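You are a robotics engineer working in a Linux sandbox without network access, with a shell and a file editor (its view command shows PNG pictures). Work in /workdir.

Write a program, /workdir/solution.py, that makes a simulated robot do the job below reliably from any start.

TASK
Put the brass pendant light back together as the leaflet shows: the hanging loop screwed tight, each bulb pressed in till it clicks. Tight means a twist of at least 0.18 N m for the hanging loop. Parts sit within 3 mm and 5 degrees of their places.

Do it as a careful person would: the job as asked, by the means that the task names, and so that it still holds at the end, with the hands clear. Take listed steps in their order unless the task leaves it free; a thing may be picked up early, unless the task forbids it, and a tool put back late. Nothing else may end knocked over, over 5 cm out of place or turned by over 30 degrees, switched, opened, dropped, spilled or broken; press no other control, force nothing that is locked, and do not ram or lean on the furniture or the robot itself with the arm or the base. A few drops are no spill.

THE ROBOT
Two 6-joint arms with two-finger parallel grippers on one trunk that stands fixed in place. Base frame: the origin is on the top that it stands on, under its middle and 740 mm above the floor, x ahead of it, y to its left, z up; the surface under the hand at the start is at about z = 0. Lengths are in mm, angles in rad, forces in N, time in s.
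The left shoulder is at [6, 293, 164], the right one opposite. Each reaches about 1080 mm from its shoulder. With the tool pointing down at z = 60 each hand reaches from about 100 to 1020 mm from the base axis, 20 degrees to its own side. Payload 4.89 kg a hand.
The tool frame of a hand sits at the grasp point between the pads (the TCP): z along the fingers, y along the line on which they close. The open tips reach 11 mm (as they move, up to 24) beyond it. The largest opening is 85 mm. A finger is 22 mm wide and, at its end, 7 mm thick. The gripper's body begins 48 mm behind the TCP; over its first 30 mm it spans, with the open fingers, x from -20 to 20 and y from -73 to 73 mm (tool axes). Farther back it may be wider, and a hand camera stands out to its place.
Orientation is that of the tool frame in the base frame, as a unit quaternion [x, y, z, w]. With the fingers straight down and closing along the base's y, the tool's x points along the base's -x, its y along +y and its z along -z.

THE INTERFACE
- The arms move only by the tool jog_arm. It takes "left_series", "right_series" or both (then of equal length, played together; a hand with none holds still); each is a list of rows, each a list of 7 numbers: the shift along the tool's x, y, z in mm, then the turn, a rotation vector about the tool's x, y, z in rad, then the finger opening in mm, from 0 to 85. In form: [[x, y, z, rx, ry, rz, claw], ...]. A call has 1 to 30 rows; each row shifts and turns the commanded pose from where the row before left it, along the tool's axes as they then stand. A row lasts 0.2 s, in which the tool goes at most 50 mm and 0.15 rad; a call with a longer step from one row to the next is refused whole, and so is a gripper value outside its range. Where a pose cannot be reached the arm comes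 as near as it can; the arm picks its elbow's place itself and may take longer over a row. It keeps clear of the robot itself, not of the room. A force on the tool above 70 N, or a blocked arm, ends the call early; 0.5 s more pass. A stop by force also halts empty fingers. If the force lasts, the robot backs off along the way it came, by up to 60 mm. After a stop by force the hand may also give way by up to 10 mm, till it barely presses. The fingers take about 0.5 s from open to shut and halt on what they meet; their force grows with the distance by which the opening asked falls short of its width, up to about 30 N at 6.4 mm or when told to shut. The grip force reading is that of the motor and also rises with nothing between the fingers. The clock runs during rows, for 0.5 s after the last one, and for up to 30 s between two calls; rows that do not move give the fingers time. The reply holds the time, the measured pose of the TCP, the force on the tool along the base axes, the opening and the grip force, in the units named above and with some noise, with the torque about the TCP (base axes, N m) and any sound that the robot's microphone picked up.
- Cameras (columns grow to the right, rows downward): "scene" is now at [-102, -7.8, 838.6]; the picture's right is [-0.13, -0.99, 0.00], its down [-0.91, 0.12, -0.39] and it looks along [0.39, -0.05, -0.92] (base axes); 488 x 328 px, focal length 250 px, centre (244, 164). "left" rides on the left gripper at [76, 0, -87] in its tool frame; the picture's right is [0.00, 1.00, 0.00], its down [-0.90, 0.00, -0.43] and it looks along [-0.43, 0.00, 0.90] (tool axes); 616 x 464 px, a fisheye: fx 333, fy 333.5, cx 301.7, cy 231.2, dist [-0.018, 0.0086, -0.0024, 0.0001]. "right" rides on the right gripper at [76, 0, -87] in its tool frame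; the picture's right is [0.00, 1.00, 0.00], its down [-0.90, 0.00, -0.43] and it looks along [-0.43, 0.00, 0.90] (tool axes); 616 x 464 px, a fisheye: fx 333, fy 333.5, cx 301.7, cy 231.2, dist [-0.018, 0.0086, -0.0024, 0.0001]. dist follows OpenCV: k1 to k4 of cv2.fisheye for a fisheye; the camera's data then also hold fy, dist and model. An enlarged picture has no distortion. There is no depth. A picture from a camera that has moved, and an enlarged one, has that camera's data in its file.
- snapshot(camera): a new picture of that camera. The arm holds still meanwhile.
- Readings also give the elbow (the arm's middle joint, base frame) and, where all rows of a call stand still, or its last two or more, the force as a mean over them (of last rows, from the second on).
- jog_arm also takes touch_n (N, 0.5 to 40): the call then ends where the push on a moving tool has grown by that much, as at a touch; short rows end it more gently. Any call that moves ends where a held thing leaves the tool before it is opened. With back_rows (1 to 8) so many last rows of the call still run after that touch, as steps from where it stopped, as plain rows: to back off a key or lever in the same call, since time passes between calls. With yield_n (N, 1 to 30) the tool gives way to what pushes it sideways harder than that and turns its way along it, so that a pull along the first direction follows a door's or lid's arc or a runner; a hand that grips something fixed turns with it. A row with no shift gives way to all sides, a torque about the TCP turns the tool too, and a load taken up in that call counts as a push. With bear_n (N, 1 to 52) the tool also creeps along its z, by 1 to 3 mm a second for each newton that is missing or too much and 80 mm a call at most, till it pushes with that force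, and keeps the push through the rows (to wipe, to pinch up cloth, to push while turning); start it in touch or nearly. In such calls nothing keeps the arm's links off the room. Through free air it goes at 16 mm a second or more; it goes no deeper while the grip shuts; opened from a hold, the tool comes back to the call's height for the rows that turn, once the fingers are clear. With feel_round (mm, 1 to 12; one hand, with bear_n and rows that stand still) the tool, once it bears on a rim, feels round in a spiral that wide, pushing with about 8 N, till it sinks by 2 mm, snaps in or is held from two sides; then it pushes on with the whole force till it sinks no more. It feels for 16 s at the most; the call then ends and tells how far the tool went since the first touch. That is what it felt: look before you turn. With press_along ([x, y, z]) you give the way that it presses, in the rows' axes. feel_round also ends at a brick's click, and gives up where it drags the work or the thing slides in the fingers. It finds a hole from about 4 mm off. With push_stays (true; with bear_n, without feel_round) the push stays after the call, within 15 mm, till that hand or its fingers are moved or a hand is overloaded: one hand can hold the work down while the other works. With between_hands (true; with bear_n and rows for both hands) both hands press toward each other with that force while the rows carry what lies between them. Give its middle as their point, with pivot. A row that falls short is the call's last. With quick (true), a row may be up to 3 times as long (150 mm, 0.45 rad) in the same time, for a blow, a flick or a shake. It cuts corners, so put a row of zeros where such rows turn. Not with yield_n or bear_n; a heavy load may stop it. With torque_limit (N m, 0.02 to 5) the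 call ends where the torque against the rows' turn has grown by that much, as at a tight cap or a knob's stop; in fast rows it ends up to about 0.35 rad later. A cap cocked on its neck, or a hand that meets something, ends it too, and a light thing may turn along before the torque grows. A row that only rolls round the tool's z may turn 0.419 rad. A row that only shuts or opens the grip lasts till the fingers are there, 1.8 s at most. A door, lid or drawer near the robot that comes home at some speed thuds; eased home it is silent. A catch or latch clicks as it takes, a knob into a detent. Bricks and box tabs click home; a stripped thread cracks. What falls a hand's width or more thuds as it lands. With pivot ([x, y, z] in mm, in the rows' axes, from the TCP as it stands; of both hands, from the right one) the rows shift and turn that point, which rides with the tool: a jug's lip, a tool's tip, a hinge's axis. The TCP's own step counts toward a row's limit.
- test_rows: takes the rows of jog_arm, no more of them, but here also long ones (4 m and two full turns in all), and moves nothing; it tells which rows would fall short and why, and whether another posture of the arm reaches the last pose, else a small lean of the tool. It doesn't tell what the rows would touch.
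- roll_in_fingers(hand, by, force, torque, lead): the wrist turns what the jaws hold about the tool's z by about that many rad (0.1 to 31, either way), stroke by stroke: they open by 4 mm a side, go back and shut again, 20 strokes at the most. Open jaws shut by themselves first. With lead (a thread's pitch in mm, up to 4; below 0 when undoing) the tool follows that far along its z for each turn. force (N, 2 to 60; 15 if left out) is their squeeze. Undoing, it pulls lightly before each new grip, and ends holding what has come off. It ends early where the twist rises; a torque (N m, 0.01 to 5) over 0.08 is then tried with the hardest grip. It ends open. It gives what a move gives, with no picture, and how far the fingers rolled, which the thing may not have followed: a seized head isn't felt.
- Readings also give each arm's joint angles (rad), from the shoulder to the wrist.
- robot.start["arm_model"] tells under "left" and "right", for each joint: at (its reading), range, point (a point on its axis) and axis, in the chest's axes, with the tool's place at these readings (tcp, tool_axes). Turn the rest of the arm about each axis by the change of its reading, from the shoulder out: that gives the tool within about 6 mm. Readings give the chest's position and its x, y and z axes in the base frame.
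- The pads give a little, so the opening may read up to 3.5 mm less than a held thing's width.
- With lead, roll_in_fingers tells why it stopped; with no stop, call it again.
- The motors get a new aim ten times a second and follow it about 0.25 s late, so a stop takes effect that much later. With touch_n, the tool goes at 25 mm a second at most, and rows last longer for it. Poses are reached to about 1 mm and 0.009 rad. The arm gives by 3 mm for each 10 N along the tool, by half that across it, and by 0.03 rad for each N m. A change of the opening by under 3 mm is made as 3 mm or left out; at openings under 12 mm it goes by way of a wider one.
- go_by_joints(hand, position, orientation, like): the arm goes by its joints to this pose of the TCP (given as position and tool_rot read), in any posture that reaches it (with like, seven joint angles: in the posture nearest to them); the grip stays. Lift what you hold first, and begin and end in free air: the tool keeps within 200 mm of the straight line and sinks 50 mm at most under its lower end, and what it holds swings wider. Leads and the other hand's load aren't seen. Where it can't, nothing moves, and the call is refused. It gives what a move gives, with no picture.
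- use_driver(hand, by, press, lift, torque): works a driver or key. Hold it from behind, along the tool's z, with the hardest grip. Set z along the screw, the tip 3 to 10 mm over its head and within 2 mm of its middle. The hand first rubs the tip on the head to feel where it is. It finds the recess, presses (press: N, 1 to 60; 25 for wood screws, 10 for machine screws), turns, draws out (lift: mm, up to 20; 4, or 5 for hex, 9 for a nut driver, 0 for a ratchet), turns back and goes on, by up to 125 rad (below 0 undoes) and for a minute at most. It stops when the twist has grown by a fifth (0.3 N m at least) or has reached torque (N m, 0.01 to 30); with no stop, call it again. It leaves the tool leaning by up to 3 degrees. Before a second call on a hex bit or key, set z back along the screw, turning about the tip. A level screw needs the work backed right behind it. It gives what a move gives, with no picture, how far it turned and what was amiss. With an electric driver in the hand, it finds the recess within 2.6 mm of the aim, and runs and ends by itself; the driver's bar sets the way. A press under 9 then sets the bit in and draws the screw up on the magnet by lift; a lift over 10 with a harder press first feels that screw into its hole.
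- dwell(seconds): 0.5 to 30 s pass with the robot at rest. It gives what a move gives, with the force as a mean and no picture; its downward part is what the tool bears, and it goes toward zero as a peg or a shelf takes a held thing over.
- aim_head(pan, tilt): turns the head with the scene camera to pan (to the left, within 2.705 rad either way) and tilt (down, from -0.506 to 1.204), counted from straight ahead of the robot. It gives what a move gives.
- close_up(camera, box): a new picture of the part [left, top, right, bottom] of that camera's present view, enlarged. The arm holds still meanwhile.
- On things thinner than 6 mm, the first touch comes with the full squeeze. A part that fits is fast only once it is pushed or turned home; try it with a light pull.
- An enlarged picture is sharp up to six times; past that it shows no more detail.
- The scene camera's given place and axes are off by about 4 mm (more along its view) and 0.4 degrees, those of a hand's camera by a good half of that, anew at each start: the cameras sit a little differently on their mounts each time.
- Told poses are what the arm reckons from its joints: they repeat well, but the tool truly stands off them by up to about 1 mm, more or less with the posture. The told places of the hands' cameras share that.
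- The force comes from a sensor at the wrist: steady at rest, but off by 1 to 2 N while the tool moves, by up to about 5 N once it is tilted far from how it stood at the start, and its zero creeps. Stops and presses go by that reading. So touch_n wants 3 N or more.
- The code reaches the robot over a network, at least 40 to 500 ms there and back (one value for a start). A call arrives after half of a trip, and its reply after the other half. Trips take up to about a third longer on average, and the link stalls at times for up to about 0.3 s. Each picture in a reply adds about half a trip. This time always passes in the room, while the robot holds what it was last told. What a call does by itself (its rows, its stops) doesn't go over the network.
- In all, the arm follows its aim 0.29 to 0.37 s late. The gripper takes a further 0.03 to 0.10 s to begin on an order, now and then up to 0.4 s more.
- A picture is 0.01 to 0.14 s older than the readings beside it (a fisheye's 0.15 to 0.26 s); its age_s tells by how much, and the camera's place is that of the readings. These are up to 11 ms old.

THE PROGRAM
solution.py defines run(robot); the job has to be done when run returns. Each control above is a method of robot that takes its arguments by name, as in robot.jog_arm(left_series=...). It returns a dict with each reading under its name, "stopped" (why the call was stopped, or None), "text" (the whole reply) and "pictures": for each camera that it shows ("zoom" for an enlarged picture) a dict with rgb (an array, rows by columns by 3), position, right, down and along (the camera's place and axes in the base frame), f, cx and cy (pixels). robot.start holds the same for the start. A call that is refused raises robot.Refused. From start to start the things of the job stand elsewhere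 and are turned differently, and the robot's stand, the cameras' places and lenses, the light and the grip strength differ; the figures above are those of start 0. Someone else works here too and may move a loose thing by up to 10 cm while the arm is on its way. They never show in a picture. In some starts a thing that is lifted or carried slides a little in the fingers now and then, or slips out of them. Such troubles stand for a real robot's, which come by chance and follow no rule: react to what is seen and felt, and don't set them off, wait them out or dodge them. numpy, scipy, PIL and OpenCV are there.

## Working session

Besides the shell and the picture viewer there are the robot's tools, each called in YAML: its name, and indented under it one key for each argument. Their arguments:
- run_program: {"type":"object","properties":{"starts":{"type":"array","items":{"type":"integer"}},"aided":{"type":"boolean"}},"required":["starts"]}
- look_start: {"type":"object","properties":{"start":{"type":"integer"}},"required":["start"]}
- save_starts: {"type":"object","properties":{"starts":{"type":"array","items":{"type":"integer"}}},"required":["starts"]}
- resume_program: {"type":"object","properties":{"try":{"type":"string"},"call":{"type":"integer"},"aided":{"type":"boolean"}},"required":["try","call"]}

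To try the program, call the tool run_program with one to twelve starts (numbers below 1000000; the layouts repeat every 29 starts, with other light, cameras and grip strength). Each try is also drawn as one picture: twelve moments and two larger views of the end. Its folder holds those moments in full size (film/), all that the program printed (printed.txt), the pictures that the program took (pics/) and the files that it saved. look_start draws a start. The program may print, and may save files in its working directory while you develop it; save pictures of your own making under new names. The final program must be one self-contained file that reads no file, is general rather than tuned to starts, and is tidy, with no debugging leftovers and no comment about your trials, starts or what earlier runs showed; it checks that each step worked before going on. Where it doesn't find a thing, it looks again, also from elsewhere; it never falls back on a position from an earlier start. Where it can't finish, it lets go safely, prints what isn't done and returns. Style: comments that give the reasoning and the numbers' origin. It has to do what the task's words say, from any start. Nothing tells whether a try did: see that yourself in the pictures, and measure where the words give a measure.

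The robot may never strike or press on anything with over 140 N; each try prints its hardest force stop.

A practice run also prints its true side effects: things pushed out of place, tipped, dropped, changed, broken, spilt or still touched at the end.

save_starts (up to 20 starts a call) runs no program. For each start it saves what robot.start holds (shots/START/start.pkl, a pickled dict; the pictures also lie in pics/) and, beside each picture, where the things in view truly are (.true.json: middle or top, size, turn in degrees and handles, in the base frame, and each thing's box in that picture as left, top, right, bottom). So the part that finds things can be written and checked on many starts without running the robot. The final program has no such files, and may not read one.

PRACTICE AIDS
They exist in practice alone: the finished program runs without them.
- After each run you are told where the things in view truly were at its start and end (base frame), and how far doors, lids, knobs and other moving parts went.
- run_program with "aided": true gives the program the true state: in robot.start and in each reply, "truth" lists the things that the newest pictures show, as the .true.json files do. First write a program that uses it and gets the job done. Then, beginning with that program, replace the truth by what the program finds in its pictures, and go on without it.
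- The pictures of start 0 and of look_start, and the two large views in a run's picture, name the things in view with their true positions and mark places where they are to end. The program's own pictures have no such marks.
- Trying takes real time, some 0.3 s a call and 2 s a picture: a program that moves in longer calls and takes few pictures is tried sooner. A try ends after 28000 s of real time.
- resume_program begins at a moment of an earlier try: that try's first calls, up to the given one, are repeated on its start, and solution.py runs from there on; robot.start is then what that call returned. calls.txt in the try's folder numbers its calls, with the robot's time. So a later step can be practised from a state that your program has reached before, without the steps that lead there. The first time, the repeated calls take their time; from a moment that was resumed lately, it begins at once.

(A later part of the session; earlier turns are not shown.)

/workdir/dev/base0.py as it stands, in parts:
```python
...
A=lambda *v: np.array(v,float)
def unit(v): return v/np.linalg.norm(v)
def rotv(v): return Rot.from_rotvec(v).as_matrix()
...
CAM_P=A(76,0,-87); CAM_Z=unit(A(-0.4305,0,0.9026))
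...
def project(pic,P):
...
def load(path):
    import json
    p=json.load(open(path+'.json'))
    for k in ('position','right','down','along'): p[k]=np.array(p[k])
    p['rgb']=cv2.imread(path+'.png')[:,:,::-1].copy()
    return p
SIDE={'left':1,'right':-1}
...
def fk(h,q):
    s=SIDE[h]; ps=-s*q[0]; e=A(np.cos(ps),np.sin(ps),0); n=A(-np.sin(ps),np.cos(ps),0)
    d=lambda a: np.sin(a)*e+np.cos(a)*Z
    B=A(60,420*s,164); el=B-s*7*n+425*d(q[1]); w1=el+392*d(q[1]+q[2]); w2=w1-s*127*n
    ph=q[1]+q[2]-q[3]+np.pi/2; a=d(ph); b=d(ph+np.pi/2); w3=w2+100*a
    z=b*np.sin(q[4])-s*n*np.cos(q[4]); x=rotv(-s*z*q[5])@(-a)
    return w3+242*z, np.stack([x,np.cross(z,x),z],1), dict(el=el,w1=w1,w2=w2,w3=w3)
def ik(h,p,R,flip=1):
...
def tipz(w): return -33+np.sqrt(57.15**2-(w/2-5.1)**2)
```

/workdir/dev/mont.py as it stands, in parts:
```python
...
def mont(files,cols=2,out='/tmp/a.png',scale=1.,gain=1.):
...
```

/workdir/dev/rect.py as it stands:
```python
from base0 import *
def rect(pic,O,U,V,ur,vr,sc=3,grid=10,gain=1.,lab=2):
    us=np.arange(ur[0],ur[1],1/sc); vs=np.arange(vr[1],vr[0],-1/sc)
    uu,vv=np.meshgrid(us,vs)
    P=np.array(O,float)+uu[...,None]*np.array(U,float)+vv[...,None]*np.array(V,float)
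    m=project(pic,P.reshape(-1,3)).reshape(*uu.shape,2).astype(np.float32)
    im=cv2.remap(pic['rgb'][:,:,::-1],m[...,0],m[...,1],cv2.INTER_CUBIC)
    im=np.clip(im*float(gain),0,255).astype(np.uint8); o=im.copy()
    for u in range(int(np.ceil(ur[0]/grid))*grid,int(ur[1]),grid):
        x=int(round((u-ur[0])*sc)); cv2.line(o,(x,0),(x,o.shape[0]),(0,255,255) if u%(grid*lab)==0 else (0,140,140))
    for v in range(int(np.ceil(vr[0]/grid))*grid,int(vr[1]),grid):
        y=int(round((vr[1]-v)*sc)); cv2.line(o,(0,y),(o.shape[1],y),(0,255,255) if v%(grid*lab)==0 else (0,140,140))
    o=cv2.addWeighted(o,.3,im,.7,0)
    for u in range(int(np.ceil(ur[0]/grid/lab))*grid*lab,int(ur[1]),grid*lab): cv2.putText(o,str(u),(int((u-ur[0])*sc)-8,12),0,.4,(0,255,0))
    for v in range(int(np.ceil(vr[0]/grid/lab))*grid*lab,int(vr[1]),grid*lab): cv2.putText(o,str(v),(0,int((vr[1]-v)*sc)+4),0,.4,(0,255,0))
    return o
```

View /tmp/a.png

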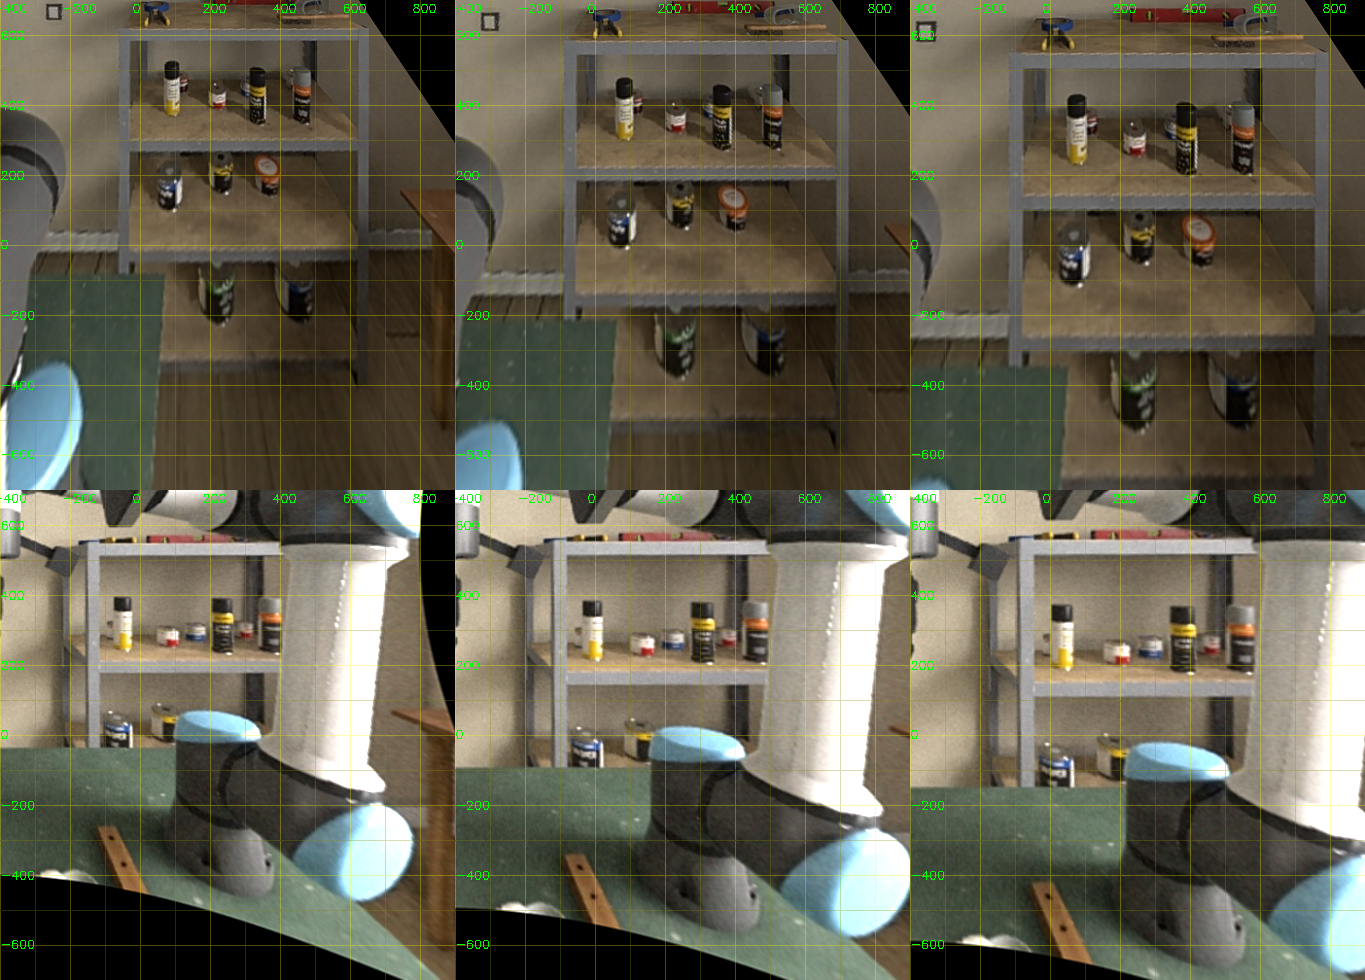

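```bash
cd /workdir/dev; cat > /tmp/fitself.py <<'EOF'
import pickle,glob,re,sys
sys.path.insert(0,'/workdir/dev')
from base0 import *
o=pickle.load(open('/workdir/runs/009_start11/probe1.pkl','rb'))
def segseg(a,b,c,d):
    t=np.linspace(0,1,25)[:,None]; P=a+(b-a)*t; v=d-c
    u=np.clip((P-c)@v/max(v@v,1e-9),0,1); return np.linalg.norm(P-c-u[:,None]*v,axis=1).min()
def caps(h,q):
    s=SIDE[h]; p,R,k=fk(h,q); ps=-s*q[0]; m=-s*A(-np.sin(ps),np.cos(ps),0); B=A(60,420*s,164); z=R[:,2]; a=unit(k['w3']-k['w2'])
    el0=k['el']-7*m
    T=lambda *v: p+R@A(*v)
    fixed=dict(base=(B-A(0,0,100),B+A(0,0,20),60),lump=(B+38*m,B+158*m,60),upper=(B+138*m,el0+138*m,50),fore=(k['el'],k['w1'],38),
       pole=(A(0,0,100),A(-170,0,820),20),foot=(A(0,0,0),A(0,0,10),52),plate=(A(-100,0,95),A(45,0,95),30))
    mov=dict(w1=(k['w1']-20*m,k['w1']+120*m,40),w2=(k['w2']-10*a,k['w2']+110*a,40),w3=(k['w3']-20*z,k['w3']+140*z,40),
       cam=(T(82,0,-99),T(82,0,-99),22),knu=(T(0,-60,-80),T(0,60,-80),20),knu2=(T(0,-60,-40),T(0,60,-40),18),fin=(T(0,-48,0),T(0,48,0),12),box=(T(-43,0,-100),T(-43,0,-100),22))
    return fixed,mov
def clear(p,R):
    q=ik('right',p,R)
    if q is None: return {('ik','ik'):-1}
    f,m=caps('right',q)
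    return {(i,j):segseg(*m[i][:2],*f[j][:2])-m[i][2]-f[j][2] for i in m for j in f if not (j=='fore' and i in('w1','w2'))}
okmin={}
rows=[]
for p,R,q,t in o:
    top=p+A(0,0,232)
    if 'every' in t: n=31
    else: n=int(re.search(r'row (\d+)',t).group(1))
    if n<=6: continue
    for i in range(0,n-6):
        for k,v in clear(top-A(0,0,10*i),R).items(): okmin.setdefault(k,[]).append(v)
    if n<31:
        c=clear(top-A(0,0,10*(n-6)),R); rows.append((p,n,c,ik('right',top-A(0,0,10*(n-6)),R)))
lim={k:np.min(v) for k,v in okmin.items()}
print({k:round(v) for k,v in lim.items() if v<60})
import collections
g=collections.defaultdict(list)
for p,n,c,q in rows:
    k=min(c,key=c.get); g[k].append(round(c[k]))
for k,v in g.items(): print(k,sorted(v))
EOF
python3 /tmp/fitself.py
```

```text
{('w1', 'base'): 32, ('w1', 'lump'): 45, ('w1', 'upper'): 44, ('w1', 'pole'): 23, ('w2', 'lump'): 37, ('w2', 'upper'): 34, ('w2', 'pole'): 14, ('w3', 'lump'): 42, ('w3', 'upper'): 52, ('w3', 'pole'): 16, ('w3', 'foot'): 42, ('w3', 'plate'): -18, ('cam', 'base'): 34, ('cam', 'lump'): 9, ('cam', 'upper'): 28, ('cam', 'fore'): 42, ('cam', 'pole'): -8, ('cam', 'foot'): 38, ('cam', 'plate'): -27, ('knu', 'base'): 33, ('knu', 'lump'): 8, ('knu', 'upper'): 38, ('knu', 'pole'): 1, ('knu', 'foot'): 33, ('knu', 'plate'): -22, ('knu2', 'base'): 33, ('knu2', 'lump'): 13, ('knu2', 'upper'): 27, ('knu2', 'pole'): -5, ('knu2', 'foot'): 5, ('knu2', 'plate'): -40, ('fin', 'base'): 31, ('fin', 'lump'): 10, ('fin', 'upper'): 31, ('fin', 'pole'): 3, ('fin', 'foot'): 3, ('fin', 'plate'): -34, ('box', 'lump'): 24, ('box', 'upper'): 35, ('box', 'pole'): -6, ('box', 'foot'): 39, ('box', 'plate'): -29}
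('w1', 'base') [26, 27, 27, 27, 27, 27, 27, 28, 28, 28, 28, 29, 29, 30, 30, 30, 30, 31, 31, 31, 31, 31, 31, 32, 32, 32, 32, 32, 32, 32, 32, 33, 33, 33, 33, 33, 33, 33, 33, 34, 34, 34, 34, 34, 34, 34, 34, 34, 35, 35, 35, 35, 35, 36, 36, 36, 37, 37, 37, 38]
('fin', 'lump') [6, 8, 11, 11, 12, 12, 13, 14, 16, 16, 16, 16, 16, 16, 17, 18, 18, 18, 18, 18, 19, 19, 19, 19, 19, 21, 21, 21, 21, 21, 21, 23, 23, 24, 24, 30, 38, 52, 58]
('cam', 'lump') [4, 6, 9, 10, 10, 12, 12, 15, 15, 15, 16, 17, 22, 25, 29, 79]
('box', 'lump') [18, 18, 21, 22, 23, 24]
('knu2', 'lump') [21, 21, 21, 25, 27, 31]
('knu', 'lump') [7, 23, 27, 32]
('w2', 'upper') [36]
('knu2', 'plate') [-45, -41, -38, -37, -37, -25, -21, -20, -20, -19, -18, -7, -4, -2, 0, 1, 6]
('cam', 'pole') [-10, -9, -9, -8, -4]
('fin', 'plate') [-30, -29, -26, -20]
('knu2', 'pole') [-7, -6, -4, -3, -3]
('box', 'pole') [-6]
```

```bash
cd /workdir/dev; python3 - <<'EOF'
from rect import *; from mont import mont
ims=[];acc=0
for s in range(29):
    d=pickle.load(open(f'/workdir/shots/{s}/start.pkl','rb'))
    for h in SIDE:
        p=np.array(d[h+'_position']); R=Rot.from_quat(d[h+'_tool_rot']).as_matrix(); pic=d['pictures'][h]
        if s<6: print(s,h,R.T@(pic['position']-p),np.round(R.T@pic['along'],4)*1000,d[h+'_width'],pic['f'],pic['cx'],pic['cy'],pic['dist'])
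        pc=dict(pic,position=CAM_P,right=A(0,1,0),down=A(-0.9026,0,-0.4305),along=CAM_Z)
        im=np.hstack([rect(pc,[11,0,0],[0,1,0],[0,0,1],r,(-34,18),7,grid=2,lab=2,gain=1.5) for r in ((-58,-36),(36,58))])
        acc=acc+im.astype(float)/58
        if s<5: ims.append(im)
mont(ims,5)
cv2.imwrite('/tmp/b.png',cv2.resize(acc.astype(np.uint8),None,fx=2,fy=2))
EOF
```

```text
0 left [ 76.2  -0.1 -86.8] [-430.7    1.1  902.6] 85.0 333.0 301.7 231.2 [-0.02  0.01 -0.    0.  ]
0 right [ 75.3    0.57 -87.2 ] [-429.9    1.9  902.9] 85.0 333.0 301.7 231.2 [-0.02  0.01 -0.    0.  ]
1 left [ 75.28   0.85 -86.95] [-429.7    0.6  902.9] 85.2 333.0 301.7 231.2 [-0.02  0.01 -0.    0.  ]
1 right [ 75.07  -0.7  -87.05] [-430.8    0.3  902.4] 85.2 333.0 301.7 231.2 [-0.02  0.01 -0.    0.  ]
2 left [ 76.23  -0.6  -86.75] [-428.1    0.1  903.8] 85.1 333.0 301.7 231.2 [-0.02  0.01 -0.    0.  ]
2 right [ 75.77   0.88 -87.25] [-429.2    1.5  903.2] 85.1 333.0 301.7 231.2 [-0.02  0.01 -0.    0.  ]
3 left [ 75.18  -0.72 -86.75] [-430.8   -0.4  902.4] 85.2 333.0 301.7 231.2 [-0.02  0.01 -0.    0.  ]
3 right [ 76.7   0.  -87.1] [-430.4   -0.5  902.6] 85.2 333.0 301.7 231.2 [-0.02  0.01 -0.    0.  ]
4 left [ 74.75   0.47 -86.6 ] [-428.9   -0.2  903.3] 85.1 333.0 301.7 231.2 [-0.02  0.01 -0.    0.  ]
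4 right [ 76.17  -0.83 -87.25] [-429.6   -1.7  903. ] 85.1 333.0 301.7 231.2 [-0.02  0.01 -0.    0.  ]
5 left [ 75.   -0.9 -87. ] [-430.5    2.1  902.5] 85.2 333.0 301.7 231.2 [-0.02  0.01 -0.    0.  ]
5 right [ 76.6   0.2 -87. ] [-430.     2.   902.8] 85.2 333.0 301.7 231.2 [-0.02  0.01 -0.    0.  ]
```

View /tmp/a.png

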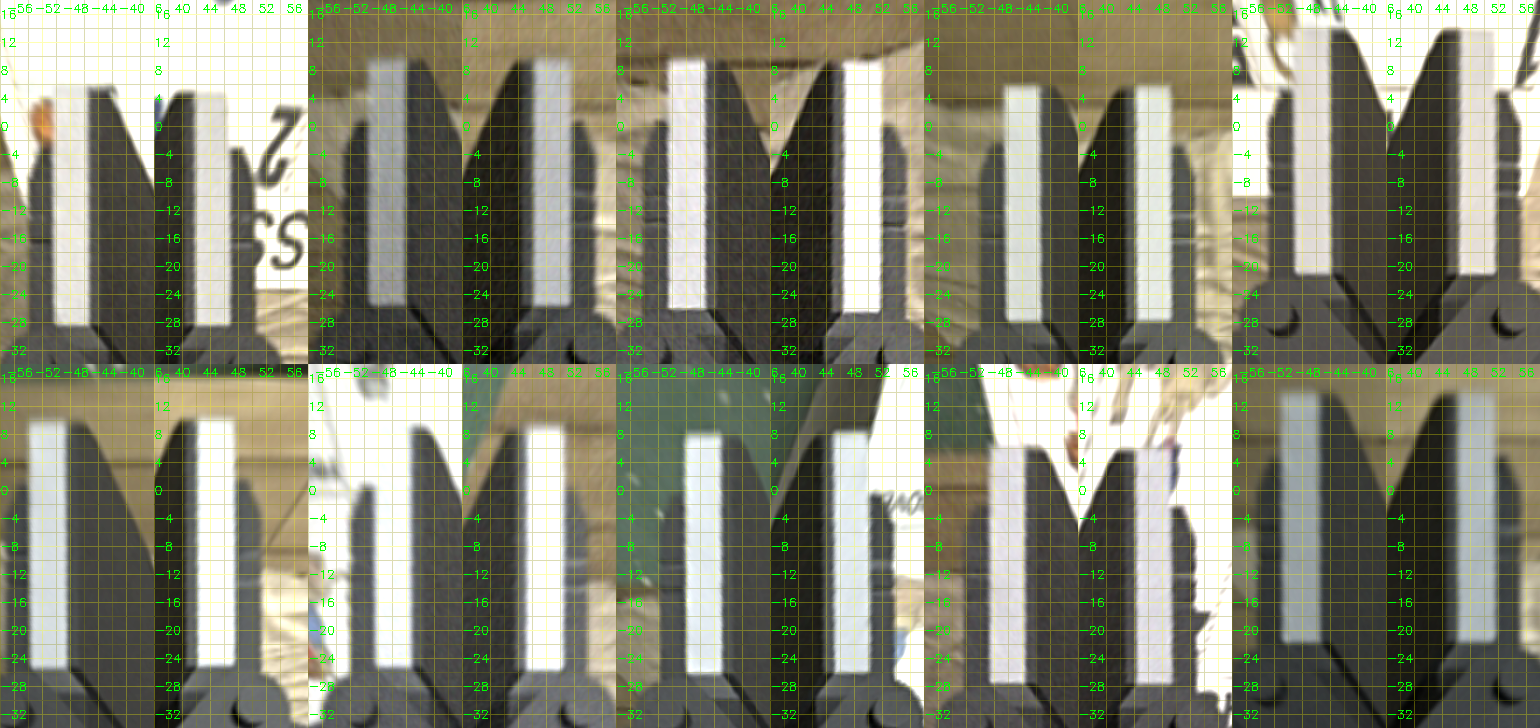

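```bash
cd /workdir/dev; cat > /tmp/cal.py <<'EOF'
import sys; sys.path.insert(0,'/workdir/dev')
from rect import *; from mont import mont
from scipy.optimize import least_squares
from scipy.ndimage import gaussian_filter1d
RC=np.stack([A(0,1,0),A(-0.9028,0,-0.4300),A(-0.4300,0,0.9028)],1)
def sample(img,uv):
    sh=uv.shape[:-1]; m=uv.reshape(-1,sh[-1],2).astype(np.float32)
    from scipy.ndimage import map_coordinates
    return map_coordinates(img,[uv[...,1],uv[...,0]],order=1,mode='nearest')
def cam(pic,x):
    R=rotv(x[3:6])@RC
    return dict(pic,position=A(75.8,0,-87)+x[:3],right=R[:,0],down=R[:,1],along=R[:,2])
def model(w,yi,yo,zr,zt):
    P=[];N=[];K=[]
    t=tipz(w)
    for s in (-1,1):
        for z in np.linspace(t-34,t-11,24):
            P+=[[11,s*(w/2+yi),z],[11,s*(w/2+yo),z]]; N+=[[0,-s,0],[0,s,0]]; K+=[0,1]
        for y in np.linspace(2.8,5.8,6):
            P+=[[11,s*(w/2+y),t+zr],[11,s*(w/2+y),t+zt]]; N+=[[0,0,-1],[0,0,1]]; K+=[2,3]
    return np.array(P,float),np.array(N,float),np.array(K)
def calib(pic,w,G,usetip=False):
    g=pic['rgb'].astype(float).mean(2)
    P,N,K=model(w,*G); x=np.zeros(7)
    def geo(x):
        c=cam(pic,x); uv=project(c,P); T=np.cross(N,[1,0,0]); t=project(c,P+.1*T)-uv; n=np.stack([t[:,1],-t[:,0]],1); n/=np.linalg.norm(n,axis=1,keepdims=True)
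        n*=np.sign(((project(c,P+.1*N)-uv)*n).sum(1))[:,None]; return uv,n
    # coarse
    best=None
    m=K<3
    for dx in np.arange(-6,6.1,.75):
      for dy in np.arange(-6,6.1,.75):
        for dz in (-4,0,4):
            xx=np.r_[RC@A(dx,dy,dz),0,0,0,0]; uv,n=geo(xx)
            d=np.minimum(sample(g,uv-2*n)-sample(g,uv+2*n),60); sc=d[K<2].mean()+.5*d[K==2].mean()
            if best is None or sc>best[0]: best=(sc,xx)
    x=best[1]
    for L in (4,2.5,2):
        uv,n=geo(x); o=np.arange(-L-3,L+3.01,.25)
        pr=sample(g,uv[:,None]+o[None,:,None]*n[:,None]); gr=-gaussian_filter1d(pr,4,axis=1,order=1)
        gr[K==3]=abs(gr[K==3])
        gr[:,abs(o)>L]=0
        i=gr.argmax(1); wt=np.maximum(gr-.5*gr.max(1,keepdims=True),0)*(abs(o[None]-o[i][:,None])<2); off=(wt*o).sum(1)/np.maximum(wt.sum(1),1e-9)
        tg=uv+off[:,None]*n
        def res(x,all=False):
            r=((project(cam(pic,x),P)-tg)*n).sum(1)+x[6]
            if all: return r
            return np.r_[r[m|usetip]/.4,x[:3]/2.5,x[3:6]/.003,x[6]/.3]
        x=least_squares(res,x,loss='soft_l1').x
    r=res(x,True)
    return x,[np.median(r[K==k]) for k in range(4)],r[K<2].std()
if __name__=='__main__':
  G=[1.2,6.9,-37.,-2.]
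  X=[];Rr=[];T=[]
  for s in range(29):
    d=pickle.load(open(f'/workdir/shots/{s}/start.pkl','rb'))
    for h in SIDE:
        p=np.array(d[h+'_position']); R=Rot.from_quat(d[h+'_tool_rot']).as_matrix(); pic=d['pictures'][h]
        x,r,sd=calib(pic,d[h+'_width'],G); X.append(x); Rr.append(r); T.append(R.T@(pic['position']-p))
        if s<8: print(s,h,RC.T@x[:3],x[3:6]*1000,round(x[6],2),np.array(r),round(sd,2))
  X=np.array(X); print(X[:,:3].mean(0),(X[:,:3]@RC).mean(0),(X[:,:3]@RC).std(0),X[:,3:6].mean(0)*1000,X[:,3:6].std(0)*1000,X[:,6].mean(),X[:,6].std(),np.median(Rr,0),np.std(Rr,0))
  T=np.array(T); print(T.mean(0),T.std(0),[np.corrcoef(T[:,i],X[:,i])[0,1] for i in range(3)])
EOF
time python3 /tmp/cal.py; python3 - <<'EOF'
import sys; sys.path.insert(0,'/workdir/dev')
from base0 import *
RC=np.stack([A(0,1,0),A(-0.9028,0,-0.4300),A(-0.4300,0,0.9028)],1)
for n,p in (('005_left',A(299.9,9.7,187.2)),('017_left',A(303.2,-34.1,159.7)),('022_left',A(300.1,-174.9,230.1)),('025_left',A(404.1,-175.1,209.6)),('000_left',A(508.9,236,419))):
    c=load('/workdir/runs/008_start11/pics/'+n); R=np.stack([c['right'],c['down'],c['along']],1)@RC.T; print(R.T@(c['position']-p), c['position']-p)
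EOF
```

```text
0 left [ 1.34 -1.38  0.91] [-2.65 -1.19 -2.79] -0.72 [ 0.01 -0.   -0.01 -0.44] 0.14
0 right [-0.79  1.09  1.25] [ 1.36 -0.29  0.82] -0.65 [ 0.01  0.01 -0.    0.23] 0.12
1 left [-0.51  1.08  2.93] [ 2.71 -1.98 -1.37] -0.78 [ 0.    0.02 -0.    0.  ] 0.11
1 right [-1.86 -1.73 -1.31] [-2.92 -1.41 -1.68] -0.7 [ 0.   -0.    0.01 -0.21] 0.12
2 left [-1.22  2.62 -2.71] [ 0.04 -3.81 -0.45] -0.73 [ 0.   -0.02  0.01 -0.13] 0.17
2 right [2.83 1.24 1.16] [-3.65 -1.6   0.22] -0.67 [0.01 0.   0.02 0.2 ] 0.08
3 left [-0.95  0.4  -0.79] [ 2.29 -1.4  -1.81] -0.59 [ 0.01 -0.    0.01 -0.08] 0.14
3 right [-1.41 -0.01 -0.58] [-3.09 -0.37 -1.19] -0.72 [ 0.01 -0.04  0.   -0.14] 0.13
4 left [-0.64 -0.52  0.6 ] [-1.2   1.74 -2.36] -0.75 [ 0.01  0.    0.01 -0.11] 0.15
4 right [-0.57  3.22 -1.02] [-2.06  0.1  -0.95] -0.57 [ 0.02 -0.02 -0.01  0.18] 0.11
5 left [ 0.36  1.48 -1.51] [-0.81 -0.3   0.52] -0.79 [ 0.02 -0.    0.02 -0.26] 0.1
5 right [-0.62  0.77 -4.14] [ 0.12 -2.73 -0.51] -0.74 [ 0.01 -0.    0.01 -0.13] 0.13
6 left [ 1.98  0.03 -0.5 ] [ 0.28 -3.25 -1.54] -0.7 [-0.    0.01  0.01  0.22] 0.1
6 right [ 1.8  -1.16 -0.15] [-6.17  0.33  0.28] -0.79 [-0.    0.01  0.01  0.16] 0.1
7 left [ 0.36  0.7  -0.38] [ 0.74 -1.43  0.31] -0.77 [ 0.02 -0.01  0.01 -0.44] 0.13
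7 right [ 1.64 -0.23 -3.72] [-0.47 -1.06 -0.74] -0.76 [ 0.03  0.01  0.07 -3.06] 0.4
[-0.28 -0.11 -0.39] [-0.11  0.42 -0.23] [1.35 1.26 2.37] [-0.99 -0.64 -0.54] [1.98 1.31 1.63] -0.6973809269120992 0.07289427612367248 [0.01 0.   0.01 0.02] [0.01 0.01 0.01 0.44]
[ 75.64   0.04 -87.01] [0.72 0.6  0.21] [np.float64(0.007741726358356999), np.float64(-0.012164844599499715), np.float64(-0.07458492105585478)]
[ 75.67  -0.49 -86.25] [ -0.6 114.7   2.9]
[ 74.76  -0.38 -86.98] [-0.7 74.5 87.2]
[ 74.37  -0.85 -86.57] [-1.2 74.1 86.8]
[ 74.75  -0.58 -86.68] [-0.8 74.6 86.8]
[ 76.29  -0.87 -86.81] [-76.2  -0.8  86.9]
real	0m19.870s
user	0m19.769s
sys	0m0.196s
```

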